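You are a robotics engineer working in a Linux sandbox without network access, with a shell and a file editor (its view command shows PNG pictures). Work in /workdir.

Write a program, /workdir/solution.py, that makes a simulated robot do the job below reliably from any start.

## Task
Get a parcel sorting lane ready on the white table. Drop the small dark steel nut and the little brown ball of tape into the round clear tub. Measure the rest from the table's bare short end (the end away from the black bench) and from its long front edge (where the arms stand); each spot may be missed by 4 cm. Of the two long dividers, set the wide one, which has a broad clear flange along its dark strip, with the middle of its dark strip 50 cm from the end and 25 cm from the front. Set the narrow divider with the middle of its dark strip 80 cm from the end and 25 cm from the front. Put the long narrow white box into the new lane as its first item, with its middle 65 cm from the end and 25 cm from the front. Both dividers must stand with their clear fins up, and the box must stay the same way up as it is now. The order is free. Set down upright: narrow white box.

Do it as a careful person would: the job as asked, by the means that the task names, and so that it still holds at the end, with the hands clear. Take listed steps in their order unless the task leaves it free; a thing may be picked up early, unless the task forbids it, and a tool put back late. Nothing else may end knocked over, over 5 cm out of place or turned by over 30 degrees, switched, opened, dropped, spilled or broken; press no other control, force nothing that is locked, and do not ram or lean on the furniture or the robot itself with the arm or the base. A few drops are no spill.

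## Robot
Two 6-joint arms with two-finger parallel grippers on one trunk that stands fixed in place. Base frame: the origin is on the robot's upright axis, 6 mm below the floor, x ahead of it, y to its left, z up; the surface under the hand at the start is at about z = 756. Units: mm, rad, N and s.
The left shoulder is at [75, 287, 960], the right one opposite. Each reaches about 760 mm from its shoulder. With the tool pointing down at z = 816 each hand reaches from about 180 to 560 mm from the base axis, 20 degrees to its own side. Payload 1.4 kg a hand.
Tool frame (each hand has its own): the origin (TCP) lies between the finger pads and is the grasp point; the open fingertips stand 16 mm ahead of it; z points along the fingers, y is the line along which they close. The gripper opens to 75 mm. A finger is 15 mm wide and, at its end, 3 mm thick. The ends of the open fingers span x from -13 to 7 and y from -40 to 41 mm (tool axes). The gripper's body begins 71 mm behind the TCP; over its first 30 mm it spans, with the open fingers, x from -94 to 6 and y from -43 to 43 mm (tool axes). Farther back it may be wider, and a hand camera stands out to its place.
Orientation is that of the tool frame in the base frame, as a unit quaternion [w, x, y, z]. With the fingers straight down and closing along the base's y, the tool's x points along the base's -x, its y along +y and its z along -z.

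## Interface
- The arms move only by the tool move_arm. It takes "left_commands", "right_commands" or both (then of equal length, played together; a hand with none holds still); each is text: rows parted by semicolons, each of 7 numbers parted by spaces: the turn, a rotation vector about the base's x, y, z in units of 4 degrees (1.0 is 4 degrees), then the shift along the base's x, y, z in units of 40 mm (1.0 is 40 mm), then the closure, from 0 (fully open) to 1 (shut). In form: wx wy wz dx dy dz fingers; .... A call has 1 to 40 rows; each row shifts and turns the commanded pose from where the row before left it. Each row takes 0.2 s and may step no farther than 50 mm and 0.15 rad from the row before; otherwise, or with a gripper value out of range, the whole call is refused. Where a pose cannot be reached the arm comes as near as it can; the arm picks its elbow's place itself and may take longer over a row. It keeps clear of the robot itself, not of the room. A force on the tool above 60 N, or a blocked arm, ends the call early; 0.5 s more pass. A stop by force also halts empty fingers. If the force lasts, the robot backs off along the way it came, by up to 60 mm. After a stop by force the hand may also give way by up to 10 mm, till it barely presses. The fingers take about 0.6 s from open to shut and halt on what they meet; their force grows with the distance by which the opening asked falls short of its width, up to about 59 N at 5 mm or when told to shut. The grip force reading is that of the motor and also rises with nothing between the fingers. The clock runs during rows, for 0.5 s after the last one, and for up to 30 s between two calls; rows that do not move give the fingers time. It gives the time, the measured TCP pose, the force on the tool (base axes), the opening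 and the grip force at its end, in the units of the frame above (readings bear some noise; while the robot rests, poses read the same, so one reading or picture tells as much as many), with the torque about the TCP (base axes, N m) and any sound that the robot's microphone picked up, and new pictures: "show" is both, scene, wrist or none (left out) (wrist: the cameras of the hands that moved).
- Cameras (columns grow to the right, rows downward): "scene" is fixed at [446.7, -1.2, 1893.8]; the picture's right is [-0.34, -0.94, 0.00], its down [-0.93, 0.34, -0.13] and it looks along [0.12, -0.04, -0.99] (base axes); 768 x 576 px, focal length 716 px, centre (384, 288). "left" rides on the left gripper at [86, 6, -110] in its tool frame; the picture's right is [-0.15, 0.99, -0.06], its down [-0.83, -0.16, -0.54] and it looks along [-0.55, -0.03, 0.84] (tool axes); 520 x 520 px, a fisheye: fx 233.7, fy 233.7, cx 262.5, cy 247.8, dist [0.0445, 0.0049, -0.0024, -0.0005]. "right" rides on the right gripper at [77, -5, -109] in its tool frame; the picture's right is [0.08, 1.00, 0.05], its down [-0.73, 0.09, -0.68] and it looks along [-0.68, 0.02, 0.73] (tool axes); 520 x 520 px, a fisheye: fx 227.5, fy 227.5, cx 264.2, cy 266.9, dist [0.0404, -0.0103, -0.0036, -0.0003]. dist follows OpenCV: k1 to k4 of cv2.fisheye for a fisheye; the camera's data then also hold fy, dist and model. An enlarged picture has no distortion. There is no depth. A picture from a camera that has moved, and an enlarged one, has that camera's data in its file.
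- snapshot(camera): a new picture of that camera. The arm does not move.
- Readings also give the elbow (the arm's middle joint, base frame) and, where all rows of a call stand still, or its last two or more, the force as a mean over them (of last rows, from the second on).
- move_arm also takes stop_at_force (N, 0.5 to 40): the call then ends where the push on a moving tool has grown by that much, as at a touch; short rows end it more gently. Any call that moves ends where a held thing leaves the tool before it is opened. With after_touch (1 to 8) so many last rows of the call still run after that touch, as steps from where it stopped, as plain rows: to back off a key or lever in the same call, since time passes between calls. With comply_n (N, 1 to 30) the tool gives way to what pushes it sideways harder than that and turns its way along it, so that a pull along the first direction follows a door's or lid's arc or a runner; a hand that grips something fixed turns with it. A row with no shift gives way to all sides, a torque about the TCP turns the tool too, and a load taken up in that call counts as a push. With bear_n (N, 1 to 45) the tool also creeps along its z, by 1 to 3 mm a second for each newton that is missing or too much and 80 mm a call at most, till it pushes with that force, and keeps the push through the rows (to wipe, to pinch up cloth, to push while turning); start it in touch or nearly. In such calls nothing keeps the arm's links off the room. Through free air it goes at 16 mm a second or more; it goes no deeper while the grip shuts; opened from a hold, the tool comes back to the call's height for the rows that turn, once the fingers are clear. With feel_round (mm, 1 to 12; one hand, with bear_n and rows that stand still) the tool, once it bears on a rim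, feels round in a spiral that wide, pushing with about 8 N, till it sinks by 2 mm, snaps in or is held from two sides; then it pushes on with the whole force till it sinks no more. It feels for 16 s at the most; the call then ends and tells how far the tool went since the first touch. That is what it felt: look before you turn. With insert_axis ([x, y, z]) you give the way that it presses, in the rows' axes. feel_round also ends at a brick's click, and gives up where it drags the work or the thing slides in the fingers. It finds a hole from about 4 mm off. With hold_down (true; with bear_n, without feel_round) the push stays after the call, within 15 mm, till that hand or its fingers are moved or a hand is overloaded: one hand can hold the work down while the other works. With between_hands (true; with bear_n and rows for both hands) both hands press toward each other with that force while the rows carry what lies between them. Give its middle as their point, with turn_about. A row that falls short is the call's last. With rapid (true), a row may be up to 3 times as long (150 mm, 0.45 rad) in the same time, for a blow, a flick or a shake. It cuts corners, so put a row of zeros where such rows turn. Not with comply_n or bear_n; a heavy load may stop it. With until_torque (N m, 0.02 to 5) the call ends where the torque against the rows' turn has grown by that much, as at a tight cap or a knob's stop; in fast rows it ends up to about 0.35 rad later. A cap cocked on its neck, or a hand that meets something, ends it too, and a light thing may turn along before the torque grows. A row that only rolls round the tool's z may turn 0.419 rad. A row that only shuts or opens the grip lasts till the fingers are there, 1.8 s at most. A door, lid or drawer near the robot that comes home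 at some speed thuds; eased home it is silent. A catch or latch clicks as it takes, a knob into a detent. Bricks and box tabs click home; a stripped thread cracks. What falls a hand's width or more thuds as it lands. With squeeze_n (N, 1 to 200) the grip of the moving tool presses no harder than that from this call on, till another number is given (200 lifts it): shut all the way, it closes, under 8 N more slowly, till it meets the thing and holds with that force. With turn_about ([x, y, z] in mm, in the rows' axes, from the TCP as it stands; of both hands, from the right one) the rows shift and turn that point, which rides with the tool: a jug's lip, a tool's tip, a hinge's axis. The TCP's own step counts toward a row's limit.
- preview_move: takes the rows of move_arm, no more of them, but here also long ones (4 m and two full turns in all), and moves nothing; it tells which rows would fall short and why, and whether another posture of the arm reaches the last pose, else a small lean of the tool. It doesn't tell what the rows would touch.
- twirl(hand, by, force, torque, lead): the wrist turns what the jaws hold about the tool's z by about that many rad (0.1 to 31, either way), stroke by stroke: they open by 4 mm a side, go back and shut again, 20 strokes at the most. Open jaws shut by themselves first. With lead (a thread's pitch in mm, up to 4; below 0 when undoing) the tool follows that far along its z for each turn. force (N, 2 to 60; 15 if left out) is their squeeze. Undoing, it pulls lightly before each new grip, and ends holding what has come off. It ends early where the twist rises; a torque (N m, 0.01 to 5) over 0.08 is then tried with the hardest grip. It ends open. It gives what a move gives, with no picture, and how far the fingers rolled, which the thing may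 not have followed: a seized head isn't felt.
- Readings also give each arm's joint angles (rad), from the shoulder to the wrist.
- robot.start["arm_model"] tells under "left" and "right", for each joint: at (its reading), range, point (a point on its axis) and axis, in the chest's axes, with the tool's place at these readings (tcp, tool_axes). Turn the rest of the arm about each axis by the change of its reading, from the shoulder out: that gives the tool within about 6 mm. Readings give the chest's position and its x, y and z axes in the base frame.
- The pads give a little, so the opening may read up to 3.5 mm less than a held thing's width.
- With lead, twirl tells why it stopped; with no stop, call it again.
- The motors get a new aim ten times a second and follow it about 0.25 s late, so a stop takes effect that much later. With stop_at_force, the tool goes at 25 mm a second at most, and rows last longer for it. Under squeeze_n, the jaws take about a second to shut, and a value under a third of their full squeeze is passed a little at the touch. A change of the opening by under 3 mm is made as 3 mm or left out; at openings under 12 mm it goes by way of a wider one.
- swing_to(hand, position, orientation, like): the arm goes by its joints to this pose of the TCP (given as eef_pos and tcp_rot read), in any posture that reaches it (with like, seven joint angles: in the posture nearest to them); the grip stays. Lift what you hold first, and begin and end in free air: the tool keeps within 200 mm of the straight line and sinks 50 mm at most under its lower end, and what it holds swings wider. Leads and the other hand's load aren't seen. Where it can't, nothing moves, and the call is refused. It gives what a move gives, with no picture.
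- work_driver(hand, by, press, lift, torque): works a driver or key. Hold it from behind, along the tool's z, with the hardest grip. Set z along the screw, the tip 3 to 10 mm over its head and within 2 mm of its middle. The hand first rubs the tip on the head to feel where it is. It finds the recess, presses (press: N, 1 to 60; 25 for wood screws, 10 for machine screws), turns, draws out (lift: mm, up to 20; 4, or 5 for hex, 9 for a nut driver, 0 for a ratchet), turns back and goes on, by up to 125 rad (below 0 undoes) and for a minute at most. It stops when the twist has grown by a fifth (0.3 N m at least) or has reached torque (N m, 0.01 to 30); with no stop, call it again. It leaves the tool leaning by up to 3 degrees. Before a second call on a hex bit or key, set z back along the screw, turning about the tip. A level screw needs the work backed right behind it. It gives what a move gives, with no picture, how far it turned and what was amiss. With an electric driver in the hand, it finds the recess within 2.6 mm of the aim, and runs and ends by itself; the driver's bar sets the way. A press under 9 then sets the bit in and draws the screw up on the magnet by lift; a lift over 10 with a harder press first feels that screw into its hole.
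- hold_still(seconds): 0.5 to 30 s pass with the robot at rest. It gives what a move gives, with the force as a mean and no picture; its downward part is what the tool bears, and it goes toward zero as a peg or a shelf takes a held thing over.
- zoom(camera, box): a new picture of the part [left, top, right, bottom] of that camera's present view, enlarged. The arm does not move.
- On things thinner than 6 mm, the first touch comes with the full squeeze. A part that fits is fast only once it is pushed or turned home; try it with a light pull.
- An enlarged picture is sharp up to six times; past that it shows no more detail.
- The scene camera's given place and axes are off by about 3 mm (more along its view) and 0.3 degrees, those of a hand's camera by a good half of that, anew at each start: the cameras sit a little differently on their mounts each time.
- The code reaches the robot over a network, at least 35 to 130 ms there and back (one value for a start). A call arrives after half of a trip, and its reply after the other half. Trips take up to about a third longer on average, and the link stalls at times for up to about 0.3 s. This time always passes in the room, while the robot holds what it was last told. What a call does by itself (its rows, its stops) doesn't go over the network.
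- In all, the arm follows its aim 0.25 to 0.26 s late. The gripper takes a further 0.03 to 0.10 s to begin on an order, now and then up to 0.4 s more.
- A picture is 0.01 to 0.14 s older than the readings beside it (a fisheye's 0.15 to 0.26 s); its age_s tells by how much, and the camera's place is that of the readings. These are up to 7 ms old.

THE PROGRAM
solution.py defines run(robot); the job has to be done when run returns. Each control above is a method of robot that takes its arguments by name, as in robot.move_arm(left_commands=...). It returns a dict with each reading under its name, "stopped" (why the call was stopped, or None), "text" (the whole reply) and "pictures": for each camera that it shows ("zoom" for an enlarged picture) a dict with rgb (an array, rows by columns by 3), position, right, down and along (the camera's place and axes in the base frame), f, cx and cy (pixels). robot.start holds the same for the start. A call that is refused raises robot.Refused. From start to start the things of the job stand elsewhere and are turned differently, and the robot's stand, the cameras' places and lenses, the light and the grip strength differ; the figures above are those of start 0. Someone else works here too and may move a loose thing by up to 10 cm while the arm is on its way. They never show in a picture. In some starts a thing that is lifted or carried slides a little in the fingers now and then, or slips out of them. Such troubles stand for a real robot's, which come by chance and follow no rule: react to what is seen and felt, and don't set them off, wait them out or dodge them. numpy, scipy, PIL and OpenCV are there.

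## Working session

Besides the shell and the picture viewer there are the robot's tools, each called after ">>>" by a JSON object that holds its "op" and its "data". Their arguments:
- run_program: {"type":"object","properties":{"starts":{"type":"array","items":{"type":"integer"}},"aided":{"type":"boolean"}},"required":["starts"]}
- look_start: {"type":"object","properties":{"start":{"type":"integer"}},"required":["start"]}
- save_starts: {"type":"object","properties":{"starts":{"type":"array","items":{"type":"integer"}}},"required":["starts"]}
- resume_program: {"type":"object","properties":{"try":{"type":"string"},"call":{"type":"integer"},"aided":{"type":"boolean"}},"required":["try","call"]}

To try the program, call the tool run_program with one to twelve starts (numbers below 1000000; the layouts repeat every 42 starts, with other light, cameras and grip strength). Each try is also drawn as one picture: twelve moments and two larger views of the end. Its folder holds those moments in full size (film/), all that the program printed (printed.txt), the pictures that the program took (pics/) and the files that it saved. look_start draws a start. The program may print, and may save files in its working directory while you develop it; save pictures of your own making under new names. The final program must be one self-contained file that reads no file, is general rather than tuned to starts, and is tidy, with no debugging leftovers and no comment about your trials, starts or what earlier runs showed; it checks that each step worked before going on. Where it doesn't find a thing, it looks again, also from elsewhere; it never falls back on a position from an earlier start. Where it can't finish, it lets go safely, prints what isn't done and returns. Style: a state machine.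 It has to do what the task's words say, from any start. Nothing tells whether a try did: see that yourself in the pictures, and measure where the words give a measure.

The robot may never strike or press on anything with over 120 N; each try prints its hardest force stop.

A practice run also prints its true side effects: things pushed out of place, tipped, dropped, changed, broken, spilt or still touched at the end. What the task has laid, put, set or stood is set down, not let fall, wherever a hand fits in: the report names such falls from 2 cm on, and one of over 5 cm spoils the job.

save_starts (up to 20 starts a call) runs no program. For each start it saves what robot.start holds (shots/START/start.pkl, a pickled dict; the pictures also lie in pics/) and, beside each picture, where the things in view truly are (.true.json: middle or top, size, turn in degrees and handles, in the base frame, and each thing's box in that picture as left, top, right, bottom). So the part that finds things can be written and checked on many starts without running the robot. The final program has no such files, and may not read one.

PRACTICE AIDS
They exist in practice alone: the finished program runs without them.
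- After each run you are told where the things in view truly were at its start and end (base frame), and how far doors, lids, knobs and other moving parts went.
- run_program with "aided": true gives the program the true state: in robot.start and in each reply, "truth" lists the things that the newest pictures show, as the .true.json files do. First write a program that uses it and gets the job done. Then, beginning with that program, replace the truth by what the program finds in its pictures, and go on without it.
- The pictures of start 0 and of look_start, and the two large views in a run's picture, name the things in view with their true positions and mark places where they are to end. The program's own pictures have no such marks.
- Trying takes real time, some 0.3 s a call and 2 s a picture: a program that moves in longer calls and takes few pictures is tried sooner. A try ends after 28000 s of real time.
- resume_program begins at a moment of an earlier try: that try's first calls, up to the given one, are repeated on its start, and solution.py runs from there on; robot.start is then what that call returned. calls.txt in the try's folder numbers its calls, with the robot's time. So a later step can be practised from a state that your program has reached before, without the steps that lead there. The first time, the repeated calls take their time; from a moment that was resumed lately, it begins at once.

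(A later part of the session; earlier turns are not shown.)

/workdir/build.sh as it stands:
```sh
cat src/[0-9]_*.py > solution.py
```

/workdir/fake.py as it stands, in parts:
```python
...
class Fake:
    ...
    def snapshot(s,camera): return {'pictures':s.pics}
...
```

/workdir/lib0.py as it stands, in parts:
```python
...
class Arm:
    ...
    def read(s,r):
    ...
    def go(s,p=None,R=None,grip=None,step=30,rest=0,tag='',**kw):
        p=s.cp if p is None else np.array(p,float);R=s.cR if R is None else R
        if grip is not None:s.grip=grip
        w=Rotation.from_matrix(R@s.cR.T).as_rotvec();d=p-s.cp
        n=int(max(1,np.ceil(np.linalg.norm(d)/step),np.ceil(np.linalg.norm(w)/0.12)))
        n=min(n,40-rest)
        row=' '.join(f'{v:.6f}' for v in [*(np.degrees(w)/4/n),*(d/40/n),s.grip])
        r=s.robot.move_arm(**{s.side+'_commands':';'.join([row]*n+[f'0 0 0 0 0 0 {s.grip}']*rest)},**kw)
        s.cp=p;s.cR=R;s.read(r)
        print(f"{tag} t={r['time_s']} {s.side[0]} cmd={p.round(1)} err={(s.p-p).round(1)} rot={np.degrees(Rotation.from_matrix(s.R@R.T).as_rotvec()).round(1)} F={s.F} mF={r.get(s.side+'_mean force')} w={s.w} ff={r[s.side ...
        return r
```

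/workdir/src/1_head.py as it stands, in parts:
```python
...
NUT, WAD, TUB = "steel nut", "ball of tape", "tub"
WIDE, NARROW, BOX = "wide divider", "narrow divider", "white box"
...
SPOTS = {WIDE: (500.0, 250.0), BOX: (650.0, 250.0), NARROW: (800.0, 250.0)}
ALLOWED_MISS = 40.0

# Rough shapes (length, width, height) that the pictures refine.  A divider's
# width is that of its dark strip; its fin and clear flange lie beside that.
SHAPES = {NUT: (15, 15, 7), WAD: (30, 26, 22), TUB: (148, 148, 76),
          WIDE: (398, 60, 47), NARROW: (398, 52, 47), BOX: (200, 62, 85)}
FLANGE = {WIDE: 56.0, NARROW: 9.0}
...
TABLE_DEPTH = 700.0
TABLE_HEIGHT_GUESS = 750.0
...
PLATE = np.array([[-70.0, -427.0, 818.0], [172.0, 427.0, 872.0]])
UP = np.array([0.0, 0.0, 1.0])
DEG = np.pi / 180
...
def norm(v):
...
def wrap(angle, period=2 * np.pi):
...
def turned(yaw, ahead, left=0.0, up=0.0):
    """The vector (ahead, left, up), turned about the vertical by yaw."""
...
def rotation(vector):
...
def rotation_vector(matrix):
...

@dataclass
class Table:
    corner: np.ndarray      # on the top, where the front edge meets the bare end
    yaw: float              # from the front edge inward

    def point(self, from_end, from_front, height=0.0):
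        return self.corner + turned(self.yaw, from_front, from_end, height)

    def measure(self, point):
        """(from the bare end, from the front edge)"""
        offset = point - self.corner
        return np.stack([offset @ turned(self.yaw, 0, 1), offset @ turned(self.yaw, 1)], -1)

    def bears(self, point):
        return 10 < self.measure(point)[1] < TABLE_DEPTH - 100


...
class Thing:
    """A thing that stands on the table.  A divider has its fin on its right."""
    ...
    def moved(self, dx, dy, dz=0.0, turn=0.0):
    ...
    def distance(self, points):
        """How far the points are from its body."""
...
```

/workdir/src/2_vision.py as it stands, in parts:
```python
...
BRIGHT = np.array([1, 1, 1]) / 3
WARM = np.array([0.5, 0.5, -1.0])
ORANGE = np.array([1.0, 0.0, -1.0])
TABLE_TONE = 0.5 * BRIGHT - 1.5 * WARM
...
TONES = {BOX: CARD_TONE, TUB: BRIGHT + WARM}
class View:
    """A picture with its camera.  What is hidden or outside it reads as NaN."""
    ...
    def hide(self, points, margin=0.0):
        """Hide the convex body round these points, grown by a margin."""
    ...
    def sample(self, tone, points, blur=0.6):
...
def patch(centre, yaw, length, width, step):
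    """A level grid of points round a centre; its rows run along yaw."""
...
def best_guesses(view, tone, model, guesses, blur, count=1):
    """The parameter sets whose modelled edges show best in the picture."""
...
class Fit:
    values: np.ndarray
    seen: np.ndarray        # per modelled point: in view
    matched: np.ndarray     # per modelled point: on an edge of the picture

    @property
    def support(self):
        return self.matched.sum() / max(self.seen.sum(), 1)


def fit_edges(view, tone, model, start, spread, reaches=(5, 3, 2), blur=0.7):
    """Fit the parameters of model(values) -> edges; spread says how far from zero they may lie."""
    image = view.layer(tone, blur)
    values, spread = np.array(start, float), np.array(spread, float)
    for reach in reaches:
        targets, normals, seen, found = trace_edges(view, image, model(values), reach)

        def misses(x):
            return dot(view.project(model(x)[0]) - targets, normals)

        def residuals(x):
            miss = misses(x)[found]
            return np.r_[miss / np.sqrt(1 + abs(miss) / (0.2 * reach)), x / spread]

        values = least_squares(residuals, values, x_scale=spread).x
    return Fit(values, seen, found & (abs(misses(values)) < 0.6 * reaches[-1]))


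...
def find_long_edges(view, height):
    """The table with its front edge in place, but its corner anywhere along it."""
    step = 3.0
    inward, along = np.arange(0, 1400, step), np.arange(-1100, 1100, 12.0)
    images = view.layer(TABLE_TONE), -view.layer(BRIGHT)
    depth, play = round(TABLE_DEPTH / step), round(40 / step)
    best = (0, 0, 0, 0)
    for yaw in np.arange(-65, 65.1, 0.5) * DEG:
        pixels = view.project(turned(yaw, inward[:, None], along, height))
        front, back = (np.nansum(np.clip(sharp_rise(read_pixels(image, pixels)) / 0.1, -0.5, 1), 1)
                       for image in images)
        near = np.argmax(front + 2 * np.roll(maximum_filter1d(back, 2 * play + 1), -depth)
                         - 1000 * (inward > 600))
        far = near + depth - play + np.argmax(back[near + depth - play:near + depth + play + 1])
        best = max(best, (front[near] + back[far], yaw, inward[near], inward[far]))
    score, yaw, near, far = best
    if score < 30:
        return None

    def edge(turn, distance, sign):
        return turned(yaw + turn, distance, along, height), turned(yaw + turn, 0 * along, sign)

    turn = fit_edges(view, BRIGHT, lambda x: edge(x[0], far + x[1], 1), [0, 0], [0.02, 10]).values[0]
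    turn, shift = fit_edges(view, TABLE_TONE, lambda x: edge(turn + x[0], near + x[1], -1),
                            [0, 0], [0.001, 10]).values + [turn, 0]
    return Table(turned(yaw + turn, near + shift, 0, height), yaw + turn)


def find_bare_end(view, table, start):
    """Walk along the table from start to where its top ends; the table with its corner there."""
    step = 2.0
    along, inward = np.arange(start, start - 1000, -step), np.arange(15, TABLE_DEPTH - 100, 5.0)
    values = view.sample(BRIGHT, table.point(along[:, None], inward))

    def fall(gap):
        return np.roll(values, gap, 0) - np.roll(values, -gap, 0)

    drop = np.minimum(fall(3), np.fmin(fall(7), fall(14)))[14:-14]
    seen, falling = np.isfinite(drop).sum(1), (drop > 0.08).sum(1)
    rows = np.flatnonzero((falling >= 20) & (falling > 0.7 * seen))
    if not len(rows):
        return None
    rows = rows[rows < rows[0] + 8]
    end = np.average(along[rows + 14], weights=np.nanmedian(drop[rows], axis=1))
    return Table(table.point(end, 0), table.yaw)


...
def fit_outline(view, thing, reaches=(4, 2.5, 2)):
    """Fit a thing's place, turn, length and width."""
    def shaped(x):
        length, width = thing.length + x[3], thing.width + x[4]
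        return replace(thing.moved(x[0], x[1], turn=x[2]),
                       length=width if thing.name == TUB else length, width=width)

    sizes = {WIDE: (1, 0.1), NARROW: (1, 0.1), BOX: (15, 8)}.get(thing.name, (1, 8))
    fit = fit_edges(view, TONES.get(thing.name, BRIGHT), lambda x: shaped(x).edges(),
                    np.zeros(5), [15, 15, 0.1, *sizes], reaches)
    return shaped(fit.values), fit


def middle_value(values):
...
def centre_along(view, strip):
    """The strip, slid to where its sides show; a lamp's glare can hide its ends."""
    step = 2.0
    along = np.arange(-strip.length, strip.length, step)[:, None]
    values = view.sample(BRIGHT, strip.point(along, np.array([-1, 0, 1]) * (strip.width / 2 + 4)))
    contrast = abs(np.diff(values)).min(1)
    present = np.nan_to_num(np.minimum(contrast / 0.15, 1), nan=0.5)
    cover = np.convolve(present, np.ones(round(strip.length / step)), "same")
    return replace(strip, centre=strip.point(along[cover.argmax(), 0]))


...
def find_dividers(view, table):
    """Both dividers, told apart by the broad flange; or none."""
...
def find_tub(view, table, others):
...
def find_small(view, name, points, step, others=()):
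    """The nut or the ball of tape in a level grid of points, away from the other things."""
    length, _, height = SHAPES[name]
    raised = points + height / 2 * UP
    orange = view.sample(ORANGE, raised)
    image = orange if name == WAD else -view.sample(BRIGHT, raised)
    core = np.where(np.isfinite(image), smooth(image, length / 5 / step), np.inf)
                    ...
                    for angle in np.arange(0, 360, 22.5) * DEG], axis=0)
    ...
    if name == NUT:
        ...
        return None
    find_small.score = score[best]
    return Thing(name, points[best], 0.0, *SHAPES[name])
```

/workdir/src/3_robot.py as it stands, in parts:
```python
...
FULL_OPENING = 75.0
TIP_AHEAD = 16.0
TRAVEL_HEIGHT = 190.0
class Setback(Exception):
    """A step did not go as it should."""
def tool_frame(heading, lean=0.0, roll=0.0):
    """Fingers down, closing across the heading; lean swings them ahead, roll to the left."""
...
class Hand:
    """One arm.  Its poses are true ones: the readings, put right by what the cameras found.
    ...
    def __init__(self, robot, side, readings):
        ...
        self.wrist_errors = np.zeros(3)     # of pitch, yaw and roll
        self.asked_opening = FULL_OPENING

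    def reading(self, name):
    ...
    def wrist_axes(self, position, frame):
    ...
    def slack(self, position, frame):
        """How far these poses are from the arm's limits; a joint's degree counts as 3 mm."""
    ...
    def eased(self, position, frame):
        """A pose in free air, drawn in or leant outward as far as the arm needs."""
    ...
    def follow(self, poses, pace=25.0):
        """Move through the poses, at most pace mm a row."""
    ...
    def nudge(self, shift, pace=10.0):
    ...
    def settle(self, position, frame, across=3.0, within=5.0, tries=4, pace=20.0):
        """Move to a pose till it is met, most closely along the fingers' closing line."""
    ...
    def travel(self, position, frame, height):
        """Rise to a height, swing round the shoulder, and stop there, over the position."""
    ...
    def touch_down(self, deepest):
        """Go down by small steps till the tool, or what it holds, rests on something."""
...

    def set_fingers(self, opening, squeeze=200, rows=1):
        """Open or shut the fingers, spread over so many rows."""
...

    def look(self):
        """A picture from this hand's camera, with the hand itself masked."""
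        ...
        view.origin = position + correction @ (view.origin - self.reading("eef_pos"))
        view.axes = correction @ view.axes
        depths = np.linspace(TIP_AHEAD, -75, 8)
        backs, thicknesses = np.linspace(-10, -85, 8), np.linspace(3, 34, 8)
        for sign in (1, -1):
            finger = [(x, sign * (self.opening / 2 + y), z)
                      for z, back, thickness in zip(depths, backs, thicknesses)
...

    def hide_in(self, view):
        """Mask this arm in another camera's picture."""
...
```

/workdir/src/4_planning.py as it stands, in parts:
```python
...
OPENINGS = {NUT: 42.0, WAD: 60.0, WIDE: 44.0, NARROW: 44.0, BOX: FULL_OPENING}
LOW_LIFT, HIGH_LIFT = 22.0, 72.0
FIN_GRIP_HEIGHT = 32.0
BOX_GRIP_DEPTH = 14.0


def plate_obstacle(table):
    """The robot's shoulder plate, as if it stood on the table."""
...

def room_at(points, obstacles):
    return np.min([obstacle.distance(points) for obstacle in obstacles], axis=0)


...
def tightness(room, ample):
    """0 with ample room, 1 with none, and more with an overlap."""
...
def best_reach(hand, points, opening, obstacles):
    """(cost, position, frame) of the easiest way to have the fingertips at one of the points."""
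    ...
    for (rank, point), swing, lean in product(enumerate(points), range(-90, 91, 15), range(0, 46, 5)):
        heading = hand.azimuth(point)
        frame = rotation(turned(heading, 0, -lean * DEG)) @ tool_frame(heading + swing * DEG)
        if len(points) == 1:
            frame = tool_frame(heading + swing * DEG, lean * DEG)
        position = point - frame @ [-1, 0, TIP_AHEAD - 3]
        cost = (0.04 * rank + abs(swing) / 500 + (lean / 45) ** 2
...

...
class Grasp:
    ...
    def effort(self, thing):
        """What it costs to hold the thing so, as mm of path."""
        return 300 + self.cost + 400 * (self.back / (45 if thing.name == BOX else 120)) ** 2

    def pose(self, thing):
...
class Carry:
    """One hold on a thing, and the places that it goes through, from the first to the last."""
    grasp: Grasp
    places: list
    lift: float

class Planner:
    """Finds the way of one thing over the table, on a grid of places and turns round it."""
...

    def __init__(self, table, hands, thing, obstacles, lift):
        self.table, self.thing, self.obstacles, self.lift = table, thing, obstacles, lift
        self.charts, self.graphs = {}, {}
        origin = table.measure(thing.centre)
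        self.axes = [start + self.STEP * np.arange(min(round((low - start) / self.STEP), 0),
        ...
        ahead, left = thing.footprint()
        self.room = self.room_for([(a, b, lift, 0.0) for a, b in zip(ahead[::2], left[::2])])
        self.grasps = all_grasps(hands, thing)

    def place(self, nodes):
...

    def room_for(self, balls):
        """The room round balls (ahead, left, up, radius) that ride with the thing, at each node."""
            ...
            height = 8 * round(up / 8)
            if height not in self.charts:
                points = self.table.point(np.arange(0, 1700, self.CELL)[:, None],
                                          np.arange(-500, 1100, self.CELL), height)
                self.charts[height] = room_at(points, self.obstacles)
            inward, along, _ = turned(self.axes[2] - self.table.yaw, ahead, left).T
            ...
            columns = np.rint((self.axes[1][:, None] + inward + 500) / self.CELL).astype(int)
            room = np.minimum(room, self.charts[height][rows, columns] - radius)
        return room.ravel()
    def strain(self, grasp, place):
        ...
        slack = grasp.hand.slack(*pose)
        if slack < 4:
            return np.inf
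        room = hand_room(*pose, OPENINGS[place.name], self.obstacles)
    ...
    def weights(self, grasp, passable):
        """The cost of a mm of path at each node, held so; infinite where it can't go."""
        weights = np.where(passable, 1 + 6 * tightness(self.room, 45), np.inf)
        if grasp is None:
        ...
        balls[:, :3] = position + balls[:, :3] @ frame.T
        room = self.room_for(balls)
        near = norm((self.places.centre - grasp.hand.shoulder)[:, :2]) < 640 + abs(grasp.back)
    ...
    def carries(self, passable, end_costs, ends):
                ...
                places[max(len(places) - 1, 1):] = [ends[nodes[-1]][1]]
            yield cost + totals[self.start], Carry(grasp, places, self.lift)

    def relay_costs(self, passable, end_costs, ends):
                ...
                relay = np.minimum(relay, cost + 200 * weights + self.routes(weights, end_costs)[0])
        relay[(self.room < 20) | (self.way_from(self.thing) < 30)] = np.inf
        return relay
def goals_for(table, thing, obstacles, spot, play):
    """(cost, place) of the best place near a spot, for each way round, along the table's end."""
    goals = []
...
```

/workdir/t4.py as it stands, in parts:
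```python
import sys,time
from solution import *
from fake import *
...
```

```bash
cd /workdir && python - <<'EOF'
s=open('src/1_head.py').read()
s=s.replace('''    yaw: float              # from the front edge inward
''','''    yaw: float              # from the front edge inward
    depth: float = TABLE_DEPTH
''')
s=s.replace('''        return 10 < self.measure(point)[1] < TABLE_DEPTH - 100
''','''        return 10 < self.measure(point)[1] < self.depth - 100

    def edges(self, middle):
        """Its long edges to both sides of a point, like Thing.edges."""
        along = self.measure(middle)[0] + np.arange(-450, 451, 15.0)
        return joined([(self.point(along, 0), turned(self.yaw, 0 * along, -1)),
                       (self.point(along, self.depth), turned(self.yaw, 0 * along, 1))])
''')
s=s.replace('''@dataclass
class Table:''','''def joined(edge_sets):
    return tuple(np.concatenate(part) for part in zip(*edge_sets))


@dataclass
class Table:''')
open('src/1_head.py','w').write(s)

s=open('src/2_vision.py').read()
s=s.replace('''    turn = fit_edges(view, BRIGHT, lambda x: edge(x[0], far + x[1], 1), [0, 0], [0.02, 10]).values[0]
    turn, shift = fit_edges(view, TABLE_TONE, lambda x: edge(turn + x[0], near + x[1], -1),
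                            [0, 0], [0.001, 10]).values + [turn, 0]
    return Table(turned(yaw + turn, near + shift, 0, height), yaw + turn)
''','''    turn, far = fit_edges(view, BRIGHT, lambda x: edge(x[0], far + x[1], 1),
                          [0, 0], [0.02, 10]).values + [0, far]
    turn, near = fit_edges(view, TABLE_TONE, lambda x: edge(turn + x[0], near + x[1], -1),
                           [0, 0], [0.001, 10]).values + [turn, near]
    return Table(turned(yaw + turn, near, 0, height), yaw + turn, far - near)
''')
s=s.replace("    return Table(table.point(end, 0), table.yaw)","    return replace(table, corner=table.point(end, 0))")
s=s.replace("{WIDE: (1, 0.1), NARROW: (1, 0.1), BOX: (15, 8)}","{WIDE: (2, 0.1), NARROW: (2, 0.1), BOX: (15, 8)}")
s=s.replace('''    cover = np.convolve(present, np.ones(round(strip.length / step)), "same")
    return replace(strip, centre=strip.point(along[cover.argmax(), 0]))''','''    cover = np.convolve(present, np.ones(round(strip.length / step)), "same")
    return replace(strip, centre=strip.point(along[np.argmax(cover - abs(along[:, 0]) / 50), 0]))''')
s=s.replace("    find_small.score = score[best]\n","")
s+='''

def find_spot(view, thing, reach):
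    """The nut or the ball of tape within reach of where it is thought to be, or None."""
    step = 1.0
    size = 2 * (reach + thing.length)
    points = patch(thing.point(up=thing.height / 2), 0.0, size, size, step)
    orange, dark = (view.sample(tone, points, blur=1.0) for tone in (ORANGE, -BRIGHT))
    orange, dark = orange - middle_value(orange), dark - middle_value(dark)
    mask = orange > 0.25 if thing.name == WAD else (dark > 0.35) & (orange < 0.25)
    mask = cv2.morphologyEx(mask.astype(np.uint8), cv2.MORPH_CLOSE, np.ones((5, 5), np.uint8))
    spots = []
    for outline in cv2.findContours(mask, cv2.RETR_EXTERNAL, cv2.CHAIN_APPROX_NONE)[0]:
        (column, row), sides, _ = cv2.minAreaRect(outline)
        centre = points[round(row), round(column)] - thing.height / 2 * UP
        narrow, long = np.sort(sides) * step / thing.length
        if 0.45 < narrow < 1.6 and long < 3.2 and norm(centre - thing.centre) < reach:
            spots.append(replace(thing, centre=centre))
    return min(spots, key=lambda spot: norm(spot.centre - thing.centre), default=None)


def find_again(view, thing):
    """A thing near where it is thought to be: as it shows, as it was if hidden, or None if gone."""
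    if thing.name in (NUT, WAD):
        hidden = np.isnan(view.sample(BRIGHT, patch(thing.centre, 0.0, 40, 40, 5))).any()
        return thing if hidden else find_spot(view, thing, 15)
    shifts = product(range(-12, 13, 4), repeat=2)
    near = thing.moved(*best_guesses(view, TONES.get(thing.name, BRIGHT),
                                     lambda x: thing.moved(*x).edges(), shifts, 1.2)[0])
    found, fit = fit_outline(view, near)
    if fit.seen.mean() < 0.4:
        return thing
    if thing.name in FLANGE:
        found, fit = fit_outline(view, centre_along(view, found))
    return found if fit.support > 0.55 and abs(found.length - thing.length) < 12 else None


def find_close(view, thing):
    """A divider, the box or the tub in a close picture, near where it should be; or None."""
    tone = TONES.get(thing.name, BRIGHT)

    def shaped(x):
        return replace(thing.moved(*turned(thing.yaw, *x[:3]), turn=x[3]), width=thing.width + x[4])

    def model(x):
        return shaped(x).edges()

    turns = [0.0] if thing.name == TUB else np.array([-3, 0, 3]) * DEG
    guesses = product(range(-18, 19, 6), range(-21, 22, 3), [0], turns, [0])
    spread = [10, 15, 4, 0.05, 0.7 if thing.name == BOX else 0.1]
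    fit = max((fit_edges(view, tone, model, guess, spread, (9, 5, 3), blur=1.0)
               for guess in best_guesses(view, tone, model, guesses, 2.5, 3)),
              key=lambda fit: fit.matched.sum())
    return shaped(fit.values) if fit.support > 0.55 and fit.matched.sum() >= 14 else None
'''
open('src/2_vision.py','w').write(s)

s=open('src/3_robot.py').read()
s=s.replace('''        view.axes = correction @ view.axes
''','''        view.axes = correction @ view.axes
        if self.opening > FULL_OPENING - 5:
            self.camera_shift = self.measure_camera_shift(view)
        view.origin += self.camera_shift * frame[:, 1]
''')
s=s.replace('''        self.asked_opening = FULL_OPENING
''','''        self.camera_shift = 0.0             # along the fingers' closing line
        self.asked_opening = FULL_OPENING
''')
s=s.replace('''    def hide_in(self, view):''','''    def measure_camera_shift(self, view):
        """How far the camera sits off its given place, by the open fingers' inner edges."""
        position, frame = self.position, self.frame
        edge = np.linspace([-12, self.opening / 2, 8], [-36, self.opening / 2, -22], 12)

        def model(x):
            sides = [(edge + [0, x[1], 0]) * [1, sign, 1] - [0, x[0], 0] for sign in (1, -1)]
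            return joined([(position + side @ frame.T, sign * np.gradient(side, axis=0) @ frame.T)
                           for side, sign in zip(sides, (-1, 1))])

        fit = fit_edges(view, BRIGHT, model, [0, 0], [3, 3], (9, 4, 3))
        return fit.values[0] if fit.support > 0.8 else self.camera_shift

    def calibrate(self, view, edges):
        """Find the readings' errors from a picture of edges whose places are known."""
        position, axes = self.position, self.wrist_axes(self.position, self.frame)

        def model(x):
            turn = rotation(axes @ x[:3])
            return position + (edges[0] - position - x[3:]) @ turn, edges[1] @ turn

        tone, errors = BRIGHT - 0.5 * WARM, np.arange(-10, 11, 2) * DEG
        guesses = best_guesses(view, tone, model, product(*[errors] * 3, *[[0]] * 3), 3.0, 6)
        fit = max((fit_edges(view, tone, model, guess, [0.1] * 3 + [6] * 3, (12, 7, 4, 2.5))
                   for guess in guesses), key=lambda fit: fit.matched.sum())
        if fit.support < 0.65 or fit.matched.sum() < 70:
            return False
        self.wrist_errors += fit.values[:3]
        self.shift += fit.values[3:]
        return True

    def hide_in(self, view):''')
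open('src/3_robot.py','w').write(s)

s=open('src/4_planning.py').read()
s=s.replace('''        heading = hand.azimuth(point)
        frame = rotation(turned(heading, 0, -lean * DEG)) @ tool_frame(heading + swing * DEG)
        if len(points) == 1:
            frame = tool_frame(heading + swing * DEG, lean * DEG)
''','''        frame = tool_frame(hand.azimuth(point) + swing * DEG, lean * DEG)
''')
s=s.replace('''    @property
    def cost(self):
        return (self.lean / DEG) ** 2 / 8 + 40 * abs(self.roll / DEG)

''','')
s=s.replace('''        return 300 + self.cost + 400 * (self.back / (45 if thing.name == BOX else 120)) ** 2''','''        return (300 + (self.lean / DEG) ** 2 / 8 + 40 * abs(self.roll / DEG)
                + 400 * (self.back / (45 if thing.name == BOX else 120)) ** 2)''')
s=s.replace('''BOX_GRIP_DEPTH = 14.0
''','''BOX_GRIP_DEPTH = 14.0
HOVER = 55.0
''')
s=s.replace('''def room_at(''','''def drawn_back(position, frame, rise=HOVER):
    """The pose, drawn back along the fingers till it is so much higher."""
    return position + frame[:, 2] * rise / frame[2, 2], frame


def room_at(''')
s=s.replace('''        self.table, self.thing, self.obstacles, self.lift = table, thing, obstacles, lift
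        self.charts, self.graphs = {}, {}
''','''        self.table, self.thing, self.lift = table, thing, lift
        self.plate = plate_obstacle(table)
        self.obstacles = [*others, self.plate]
        self.charts = {}
''').replace("def __init__(self, table, hands, thing, obstacles, lift)","def __init__(self, table, hands, thing, others, lift)")
s=s.replace('''        self.room = self.room_for([(a, b, lift, 0.0) for a, b in zip(ahead[::2], left[::2])])
''','''        foot = np.c_[ahead, left, 0 * ahead, 0 * ahead][::2]
        self.ground_room = self.room_for(foot, others)
        self.room = self.room_for(foot + [0, 0, lift, 0], others)
        self.plate_room = self.room_for(foot, [self.plate])
        self.headroom = PLATE[0, 2] - table.corner[2] - thing.height
        if lift > LOW_LIFT or self.headroom < 5:
            self.room = np.minimum(self.room, self.plate_room)
''')
s=s.replace("def room_for(self, balls):","def room_for(self, balls, obstacles):")
s=s.replace('''            if height not in self.charts:
''','''            key = (height, *(obstacle.name for obstacle in obstacles))
            if key not in self.charts:
''').replace("self.charts[height] = room_at(points, self.obstacles)","self.charts[key] = room_at(points, obstacles)").replace("self.charts[height][rows","self.charts[key][rows")
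s=s.replace("room = self.room_for(balls)","room = self.room_for(balls, self.obstacles)")
s=s.replace("        weights = np.where(passable, 1 + 6 * tightness(self.room, 45), np.inf)","        weights = np.where(passable, 1 + 6 * tightness(self.room, 45) + 4 * (self.plate_room < 10), np.inf)")
s=s.replace('''        if slack < 4:
''','''        if slack < 4 or grasp.hand.slack(*drawn_back(*pose)) < 4:
''')
s=s.replace('''            yield cost + totals[self.start], Carry(grasp, places, self.lift)''','''            lifts = np.minimum(self.lift, max(self.headroom - 10, 4) + self.plate_room[nodes].clip(0))
            if self.headroom < 5:
                lifts[:] = self.lift
            yield cost + totals[self.start], Carry(grasp, places, np.resize(lifts, len(places)))''')
s=s.replace("    places: list\n    lift: float","    places: list\n    lifts: np.ndarray")
s=s.replace("relay[(self.room < 20)","relay[(self.ground_room < 20)")
open('src/4_planning.py','w').write(s)
EOF
cat > src/5_job.py <<'EOF'


# ---------------------------------------------------------------- the job

SQUEEZES = {NUT: 20, WAD: 10, WIDE: 200, NARROW: 200, BOX: 10}
HELD_WIDTHS = {NUT: (4, 20), WAD: (8, 44), WIDE: (1, 7), NARROW: (1, 7), BOX: (48, 71)}
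PLAY = 26.0                 # how far off its spot a thing may be planned, to clear another
PARKING = [(800, 400), (830, 440), (880, 400), (800, 110)]  # for a divider that is in the way
TRIES = 8                   # holds on one thing


class State(Enum):
    LOCATE = auto()
    CALIBRATE = auto()
    SURVEY = auto()
    SEARCH = auto()
    CHOOSE = auto()
    PINCH = auto()
    DROP = auto()
    GRASP = auto()
    CARRY = auto()
    SET_DOWN = auto()
    RECOVER = auto()
    FINISH = auto()
    END = auto()


class Job:
    """Each state is the method of its name, which returns the next state."""

    def __init__(self, robot):
        self.robot = robot
        readings = dict(robot.start)
        self.hands = [Hand(robot, side, readings) for side in ("left", "right")]
        self.table = Table(TABLE_HEIGHT_GUESS * UP, 0.0)
        self.end_found = False
        self.things = {}
        self.dropped, self.in_tub = set(), set()
        self.tries = dict.fromkeys([NUT, WAD, WIDE, BOX, NARROW], 0)
        self.searches = self.setbacks = 0
        self.name = self.hand = self.pose = self.plan = None    # of the step under way
        self.holding = False

    def run(self):
        state = State.LOCATE
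        while state is not State.END:
            try:
                state = getattr(self, state.name.lower())()
            except (Setback, self.robot.Refused) as trouble:
                print(f"{state.name}: {trouble}")
                self.setbacks += 1
                state = State.RECOVER if self.setbacks < 30 else State.FINISH

    # ---- looking

    @property
    def level(self):
        return self.table.corner[2]

    def others(self, name):
        return [thing for thing in self.things.values() if thing.name != name]

    def mask_robot(self, view, hands):
        view.hide(np.array(list(product(*PLATE.T))), 6)
        view.hide([[0, 0, 0], [0, 0, 1700]], 55)
        for hand in hands:
            hand.hide_in(view)
        return view

    def overview(self):
        picture = self.robot.snapshot(camera="scene")["pictures"]["scene"]
        return self.mask_robot(View(picture), self.hands)

    def park(self, hand):
        """Swing an arm aside, out of the other's way and the scene camera's."""
        azimuth = hand.sign * (88 * DEG + max(hand.sign * self.table.yaw, 0))
        position = np.r_[hand.shoulder[:2], self.level] + turned(azimuth, 235, 0, TRAVEL_HEIGHT + 20)
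        if norm(position - hand.position) > 40:
            hand.travel(position, tool_frame(azimuth), position[2])

    def look_down(self, hand, point):
        """A picture by a hand's camera from high over a point, or as near to it as the arm gets."""
        azimuth = hand.azimuth(point)
        radius = np.clip(norm((point - hand.shoulder)[:2]), 260, 440)
        position = np.r_[hand.shoulder[:2], self.level] + turned(azimuth, radius, 0, TRAVEL_HEIGHT)
        heading = azimuth + np.clip(self.table.yaw - azimuth, -0.6, 0.6)
        hand.travel(position, tool_frame(heading, 12 * DEG), position[2])
        view = hand.look()
        for y in np.arange(PLATE[0, 1], PLATE[1, 1], 61):
            view.hide(list(product(PLATE[:, 0], (y, y + 61), PLATE[:, 2])), 10)
        return view

    def locate(self):
        """Find the table's long edges and the dividers, against which the arms are measured."""
        view = self.mask_robot(View(self.robot.start["pictures"]["scene"]), self.hands)
        self.table = find_long_edges(view, self.level) or self.table
        for hand in self.hands:
            self.park(hand)
        for _ in range(3):
            view = self.overview()
            table = find_long_edges(view, self.level)
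            dividers = find_dividers(view, table) if table else []
            if dividers:
                self.table, self.things = table, {thing.name: thing for thing in dividers}
                self.scene_camera = view.origin
                self.find_end(view)
                return State.CALIBRATE
        return State.FINISH

    def find_end(self, view):
        start = min(self.table.measure(thing.centre)[0] for thing in self.things.values()
                    if thing.name in FLANGE)
        table = find_bare_end(view, self.table, start - 150)
        self.table, self.end_found = table or self.table, table is not None

    def calibrate(self):
        """Let each hand's camera see what the scene camera saw; that also tells the table's height."""
        middle = np.mean([thing.centre for thing in self.things.values()], axis=0)
        edges = joined([self.table.edges(middle)] + [thing.edges() for thing in self.things.values()])
        for hand in self.hands:
            for aside, from_front in ((150, 130), (60, 200), (240, 170)):
                point = self.table.point(self.table.measure(middle)[0] + hand.sign * aside, from_front)
                if hand.calibrate(self.look_down(hand, point), edges):
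                    break
            else:
                print(f"The {hand.side} arm's readings could not be checked.")
            self.park(hand)
        # All that was found slides along the scene camera's rays to the table's true height.
        rise = -np.mean([hand.shift[2] for hand in self.hands])
        part = rise / (self.scene_camera[2] - self.level)
        self.table.corner += part * (self.scene_camera - self.table.corner)
        for thing in self.things.values():
            thing.centre += part * (self.scene_camera - thing.centre)
        for hand in self.hands:
            hand.shift += part * (self.scene_camera - middle)
        return State.SURVEY

    def missing(self):
        return [name for name in SHAPES if name not in self.things and name not in self.in_tub]

    def find_missing(self, view):
        if not self.end_found:
            self.find_end(view)
        if {WIDE, NARROW} & set(self.missing()):
            self.things.update((thing.name, thing) for thing in find_dividers(view, self.table))
        for name, finder in ((BOX, find_box), (TUB, find_tub)):
            if name in self.missing() and (thing := finder(view, self.table, self.others(name))):
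                self.things[name] = thing
        for name in (WAD, NUT):
            if name not in self.missing():
                continue
            points = patch(self.table.point(600, 300), self.table.yaw, 620, 1220, 1.5)
            thing = find_small(view, name, points, 1.5, self.others(TUB))
            tub = self.things.get(TUB)
            if tub and not thing and name in self.dropped:
                thing = find_spot(view, Thing(name, tub.centre, 0.0, *SHAPES[name]), tub.width / 2)
            if tub and thing and tub.distance(thing.centre) < 0:
                self.in_tub.add(name)
            elif thing:
                self.things[name] = thing

    def survey(self):
        """With both arms aside, see where everything is now."""
        for hand in self.hands:
            self.park(hand)
        view = self.overview()
        self.things = {name: found for name, thing in self.things.items()
                       if (found := find_again(view, thing))}
        self.find_missing(view)
        return State.SEARCH if (self.missing() or not self.end_found) and self.searches < 3 else State.CHOOSE

    def search(self):
        """Look for what is missing with the hands' cameras, from several places."""
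        print("Looking for:", ", ".join(self.missing()) or "the table's end")
        self.searches += 1
        for hand in self.hands[::-1]:
            for swing in (0, -35, 35):
                if self.missing() or not self.end_found:
                    point = hand.shoulder + turned(self.table.yaw + swing * DEG, 480 - 60 * self.searches)
                    self.find_missing(self.look_down(hand, point))
            self.park(hand)
        return State.CHOOSE

    def expect_unmoved(self, things):
        view = self.overview()
        for thing in things:
            found = find_again(view, thing)
            if found is None or norm(found.centre - thing.centre) > 12:
                raise Setback(f"the {thing.name} is not where it was")

    # ---- deciding

    def miss(self, name):
        return norm(self.table.measure(self.things[name].centre) - SPOTS[name])

    def is_done(self, name, margin=8.0):
        if name not in SPOTS:
            return name in self.in_tub
        return (name in self.things and self.end_found and self.miss(name) < ALLOWED_MISS - margin
                and abs(wrap(self.things[name].yaw - self.table.yaw, np.pi)) < 8 * DEG)

    def choose(self):
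        for self.name in self.tries:
            if self.is_done(self.name) or self.name not in self.things or self.tries[self.name] >= TRIES:
                continue
            if self.name in SPOTS and self.end_found and (plan := self.plan_for(self.name)):
                self.tries[self.name] += 1
                self.plan, self.hand, self.name = plan, plan.grasp.hand, plan.places[0].name
                return State.GRASP
            if self.name not in SPOTS and TUB in self.things:
                self.tries[self.name] += 1
                self.hand = min(self.hands, key=lambda hand: self.pinch_pose(hand)[0] + self.drop_pose(hand)[0])
                return State.PINCH
        return State.FINISH

    def pinch_pose(self, hand):
        return best_reach(hand, [self.things[self.name].point(up=4)], OPENINGS[self.name],
                          self.others(self.name) + [plate_obstacle(self.table)])

    def drop_pose(self, hand):
        tub = self.things[TUB]
        return best_reach(hand, tub.point(up=np.arange(30, 100, 10.0)), SHAPES[self.name][0] + 15,
                          self.others(self.name) + [plate_obstacle(self.table)])

    def route(self, thing, others, spot, lift, choosy=True):
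        goals = goals_for(self.table, thing, others, spot, PLAY)
        if choosy:
            goals = [goal for goal in goals if goal[0] < min(cost for cost, _ in goals) + 700]
        return Planner(self.table, self.hands, thing, others, lift).plan(goals, 2) if goals else None

    def plan_for(self, name):
        """The next carry toward a thing's spot: low if it can be, after making way if need be."""
        thing, others = self.things[name], self.others(name)
        return (self.route(thing, others, SPOTS[name], LOW_LIFT) or self.make_way(thing)
                or self.route(thing, others, SPOTS[name], HIGH_LIFT)
                or self.route(thing, others, SPOTS[name], LOW_LIFT, choosy=False))

    def make_way(self, thing):
        """A carry of the narrow divider that lets the box pass its end."""
        if thing.name != BOX or NARROW not in self.things or self.tries[BOX] > 3:
            return None
        rest = [other for other in self.others(BOX) if other.name != NARROW]
        for spot in PARKING:
            plan = self.route(self.things[NARROW], self.others(NARROW), spot, LOW_LIFT)
            if plan and self.route(thing, rest + plan.places[-1:], SPOTS[BOX], LOW_LIFT):
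                return plan
        return None

    # ---- the nut and the ball of tape

    def approach(self, position, frame):
        """Come over a pose, see that nothing has been moved meanwhile, and go down to it."""
        self.hand.asked_opening = OPENINGS[self.name]
        self.hand.travel(position, frame, self.level + TRAVEL_HEIGHT)
        if self.tries[self.name] < TRIES - 3:
            self.expect_unmoved(self.things.values())
        self.hand.settle(position, frame, tries=2)

    def sight(self, reach):
        """Set the arm's readings right by where its camera sees the small thing."""
        thing = self.things[self.name]
        seen = find_spot(self.hand.look(), thing, reach)
        if seen is None:
            raise Setback(f"the hand's camera does not see the {self.name}")
        self.hand.shift += thing.centre - seen.centre

    def pinch(self):
        hand = self.hand
        print(f"Picking up the {self.name} with the {hand.side} hand.")
        _, position, frame = self.pinch_pose(hand)
        self.approach(*drawn_back(position, frame))
        self.sight(35)
        for _ in range(3):
            hand.settle(position + 30 * UP, frame, tries=3)
            hand.follow([(position + 8 * UP, frame)], 10)
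            hand.follow([(position, frame)], 5)
            hand.touch_down(position[2] - 25)
            tips = np.array(list(product((-7, 7), (-hand.opening / 2, hand.opening / 2), [TIP_AHEAD])))
            error = self.level - (hand.position + tips @ hand.frame.T)[:, 2].min()
            if abs(error) > 15:
                raise Setback("the fingers came down on something")
            hand.shift[2] += error
            self.sight(20)
            if norm((hand.position - position)[:2] @ frame[:2, :2] / [4, 8]) < 1:
                break
        self.close_fingers()
        hand.follow([drawn_back(hand.position, hand.frame)], 15)
        del self.things[self.name]
        return State.DROP

    def close_fingers(self):
        self.hand.set_fingers(0, SQUEEZES[self.name])
        self.holding = True
        self.expect_held()

    def expect_held(self):
        least, most = HELD_WIDTHS[self.name]
        if not least < self.hand.opening < most:
            raise Setback(f"the fingers, {self.hand.opening:.1f} mm apart, do not hold the {self.name}")

    def drop(self):
        hand = self.hand
        for _ in range(3):
            tub = self.things[TUB]
            _, position, frame = self.drop_pose(hand)
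            hand.travel(position, frame, self.level + tub.height + 65)
            self.expect_held()
            if find_close(hand.look(), tub):
                break
            self.park(hand)
            found = find_tub(self.overview(), self.table, self.others(TUB))
            if found is None:
                raise Setback("the tub is not to be seen")
            self.things[TUB] = found
        else:
            _, position, frame = self.drop_pose(hand)
            hand.travel(position, frame, self.level + TRAVEL_HEIGHT)
        hand.follow([hand.eased(np.r_[position[:2], self.level + tub.height + 40], frame)], 15)
        hand.settle(position, frame, across=6, within=8, tries=2, pace=12)
        self.dropped.add(self.name)
        self.expect_held()
        hand.set_fingers(hand.opening + 16)
        self.holding = False
        hand.follow([hand.eased(hand.position + 90 * UP, frame)], 20)
        return State.SURVEY

    # ---- the dividers and the box

    def grasp(self):
        hand, thing = self.hand, self.things[self.name]
        print(f"Taking the {self.name} with the {hand.side} hand.")
        self.approach(*drawn_back(*self.plan.grasp.pose(thing)))
        for _ in range(3):
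            seen = find_close(hand.look(), thing)
            if seen is None:
                raise Setback(f"the hand's camera does not see the {self.name}")
            error = thing.centre - seen.centre
            hand.shift += error * [1, 1, self.name != BOX]
            height = thing.height - error[2] * (self.name == BOX)
            thing = replace(thing, yaw=seen.yaw, width=seen.width, height=height)
            position, frame = self.plan.grasp.pose(thing)
            across = 1.0 if self.name == BOX else 2.5
            hand.settle(*drawn_back(position, frame, 42), across=across, tries=6, pace=12)
            if norm(error) < 8 or self.name != BOX:
                break
        hand.follow([drawn_back(position, frame, 18)], 8)
        hand.follow([(position, frame)], 8)
        if hand.position[2] > position[2] + 14:
            raise Setback(f"the fingers came down on the {self.name}")
        hand.settle(position, frame, across=2, within=4, tries=2, pace=8)
        self.close_fingers()
        self.things[self.name] = thing
        self.pose = hand.position, hand.frame
        return State.CARRY

    def held_pose(self, place, lift):
        """The tool's pose that has the held thing at a place, so far over the table."""
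        start = self.plan.places[0]
        turn = rotation((place.yaw - start.yaw) * UP)
        return place.centre + turn @ (self.pose[0] - start.centre) + lift * UP, turn @ self.pose[1]

    def carry(self):
        hand, places = self.hand, self.plan.places
        places[0] = self.things[self.name]
        poses = [self.held_pose(place, lift) for place, lift in zip(places, self.plan.lifts)]
        hand.settle(*poses[0], across=5, within=6, pace=10)
        for first in range(1, len(poses), 5):
            self.expect_held()
            self.things[self.name] = places[first]
            hand.follow(poses[first:first + 5], 24)
        self.things[self.name] = places[-1]
        hand.settle(*poses[-1], across=3, within=5, tries=3, pace=10)
        self.expect_held()
        return State.SET_DOWN

    def set_down(self):
        position, frame = self.held_pose(self.things[self.name], 0)
        self.hand.follow([(position + 8 * UP, frame)], 8)
        self.hand.follow([(position, frame)], 5)
        self.hand.touch_down(position[2] - 25)
        self.let_go()
        return State.SURVEY

    def let_go(self):
        hand = self.hand
        hand.nudge(-4 * UP)
        hand.set_fingers(OPENINGS[self.name], SQUEEZES[self.name])
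        self.holding = False
        hand.follow([drawn_back(hand.position, hand.frame, HOVER + 15)], 12)

    # ---- when something has gone wrong, and at the end

    def recover(self):
        """Set down what is held, free the fingers, and look at everything again."""
        hand = self.hand
        if self.holding:
            self.holding = False
            if hand.opening > 1:
                rest = self.level + TIP_AHEAD + 8
                if self.name in SPOTS:
                    rest = self.plan.grasp.pose(self.things[self.name])[0][2]
                hand.nudge(min(rest - hand.position[2], 0) * UP - 10 * UP)
                hand.touch_down(rest - 30)
            hand.set_fingers(OPENINGS[self.name], SQUEEZES[self.name])
        if hand and hand.position[2] < self.level + 130:
            hand.follow([drawn_back(hand.position, hand.frame, HOVER + 20)], 12)
        return State.SURVEY if self.things else State.LOCATE

    def finish(self):
        for name in self.tries:
            where = ""
            if name in SPOTS and name in self.things and self.end_found:
                where = f", {self.miss(name):.0f} mm from its spot"
            print(f"{name}: {'done' if self.is_done(name, margin=0) else 'NOT DONE'}{where}")
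        return State.END


def run(robot):
    Job(robot).run()
EOF
cat > debug.py <<'EOF'


import time as _t
np.set_printoptions(suppress=True, linewidth=200, precision=1)
_LOG = []
def _d(*a):
    _LOG.append(' '.join(str(x) for x in a))
_print = print
def print(*a):
    _d('>>', *a)
    if not str(a[0]).startswith(('Taking', 'Picking')) and ': done' not in str(a[0]): _print(*a)
def _wrap(owner, name, after):
    f = owner[name] if isinstance(owner, dict) else getattr(owner, name)
    def g(*a, **k):
        r = f(*a, **k); after(r, *a, **k); return r
    owner.__setitem__(name, g) if isinstance(owner, dict) else setattr(owner, name, g)
_FITS = []
_VIEWS = []
_wrap(globals(), 'fit_edges', lambda r, *a, **k: _FITS.append(r))
def _sup(n): return [f'{f.matched.sum()}/{f.seen.sum()}' for f in _FITS[-n:]]
def _keep(tag, view, *a):
    v = dict(view.__dict__); v['log'] = cv2.imencode('.png', (np.exp(v['log']) - 8).round().astype(np.uint8))[1]; v['hidden'] = cv2.imencode('.png', v['hidden'])[1]
    _VIEWS.append((tag, v, [dict(x.__dict__) if hasattr(x, '__dict__') else x for x in a])); return f'[v{len(_VIEWS)-1}]'
_wrap(Hand, 'follow', lambda r, h, poses, *a, **k: _d('   follow', h.side[0], len(poses), poses[-1][0], 'err', h.position - poses[-1][0], rotation_vector(h.frame @ poses[-1][1].T) / DEG, 'w', h.opening, 'F', h.reading('force'), 'REACH' if 'reach' in h.readings['text'] else ''))
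_wrap(Hand, 'nudge', lambda r, h, s, *a, **k: _d('   nudge', s[2], h.position, 'F', h.reading('force')))
_wrap(Hand, 'set_fingers', lambda r, h, o, *a, **k: _d('   fingers', o, '->', h.opening, h.reading('finger_force'), h.position))
_wrap(Hand, 'calibrate', lambda r, h, v, e: _d('  calib', h.side, r, h.wrist_errors / DEG, h.shift, _sup(6), _keep('calib', v, e, h.position, h.frame)))
_wrap(Hand, 'measure_camera_shift', lambda r, h, v: _d('  camshift', _FITS[-1].values, _sup(1)))
_wrap(globals(), 'find_close', lambda r, v, t: _d('  close', t.name, None if r is None else (r.centre - t.centre, round((r.yaw - t.yaw) / DEG, 1), round(r.width, 1)), _sup(3), _keep('close', v, t)))
_wrap(globals(), 'find_spot', lambda r, v, t, reach: v.fisheye is not None and _d('  spot', t.name, None if r is None else r.centre - t.centre, _keep('spot', v, t, reach)))
_wrap(globals(), 'find_again', lambda r, v, t: (r is None or norm(r.centre - t.centre) > 6) and _d('  again', t.name, None if r is None else r.centre - t.centre, _sup(1), _keep('again', v, t)))
def _state(j):
    return ' '.join(f"{n[:5]}{j.table.measure(t.centre).round()}{wrap(t.yaw - j.table.yaw) / DEG:.0f}" for n, t in j.things.items()) + f' tub:{sorted(j.in_tub)}'
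_wrap(Job, 'survey', lambda r, j: _d(' survey', j.hands[0].readings['time_s'], _state(j)))
_wrap(Job, 'calibrate', lambda r, j: _d(' table', j.table.corner, round(j.table.yaw / DEG, 2), round(j.table.depth), j.end_found))
def _chosen(r, j):
    if r is State.GRASP:
        g = j.plan.grasp; _d(' plan', j.name, g.hand.side, 'turn', round(g.turn), 'back', g.back, 'lean', round(g.lean / DEG), 'roll', round(g.roll / DEG), 'n', len(j.plan.places), 'to', j.table.measure(j.plan.places[-1].centre), 'lift', j.plan.lifts.min(), j.plan.lifts.max())
_wrap(Job, 'choose', _chosen)
def run(robot):
    import pickle, traceback
    t0 = _t.process_time()
    j = Job(robot)
    try: j.run()
    except Exception: print(traceback.format_exc()[-700:])
    _print(_state(j), list(j.tries.values()), f'cpu {_t.process_time() - t0:.0f}')
    open('log.txt', 'w').write('\n'.join(_LOG).replace('np.float64', '').replace('array', '') + '\n')
    pickle.dump(_VIEWS, open('views.pkl', 'wb'))
EOF
echo 'cat src/[0-9]_*.py > clean.py; if [ "$1" = final ]; then cp clean.py solution.py; else cat clean.py debug.py > solution.py; fi' > build.sh; sed -i 's/from solution import/from clean import/' t*.py; sh build.sh; python -c "import solution"; python --version
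```

```text
Python 3.13.15
```

>>> {"op": "run_program", "data": {"starts": [11]}}

```text
start 11: the program ran to its end; ended at 427 s after 242 calls; force stops 0; side effects: none; picture: runs/008_start11/film.png
truly, at the start (base frame, mm): clear tub middle [605.0, -457.0, 781.0], turned -122.0 degrees; tape wad middle [393.0, -164.0, 751.0], turned -147.0 degrees; wide lane divider middle [385.0, 69.0, 765.0], turned -86.0 degrees; third lane top [550.0, -229.0, 742.0], turned -87.0 degrees; narrow white box middle [410.0, 295.0, 782.0], turned 61.0 degrees; second lane edge top [473.0, -92.0, 742.0], turned -87.0 degrees; lane divider middle [380.0, 161.0, 765.0], turned -87.0 degrees; second lane top [576.0, 53.0, 742.0], turned -87.0 degrees
truly, at the end (base frame, mm): steel nut middle [595.0, -487.0, 749.0], turned 78.0 degrees; clear tub middle [605.0, -457.0, 781.0], turned -122.0 degrees; tape wad middle [628.0, -467.0, 755.0], turned -144.0 degrees; wide lane divider middle [500.0, -229.0, 765.0], turned -87.0 degrees; third lane top [550.0, -229.0, 742.0], turned -87.0 degrees; narrow white box middle [493.0, -48.0, 782.0], turned 94.0 degrees; second lane edge top [473.0, -92.0, 742.0], turned -87.0 degrees; lane divider middle [487.0, 93.0, 765.0], turned -87.0 degrees; second lane top [576.0, 53.0, 742.0], turned -87.0 degrees
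PINCH: the hand's camera does not see the steel nut
PINCH: the hand's camera does not see the steel nut
PINCH: the hand's camera does not see the steel nut
PINCH: the hand's camera does not see the steel nut
GRASP: the narrow divider is not where it was
GRASP: the narrow divider is not where it was
GRASP: the narrow divider is not where it was
GRASP: the narrow divider is not where it was
wide [504. 252.]0 narro[800. 254.]-0 white[655. 252.]-179 tub[244. 345.]-3 tub:['ball of tape', 'steel nut'] [5, 1, 1, 2, 5] cpu 24
```

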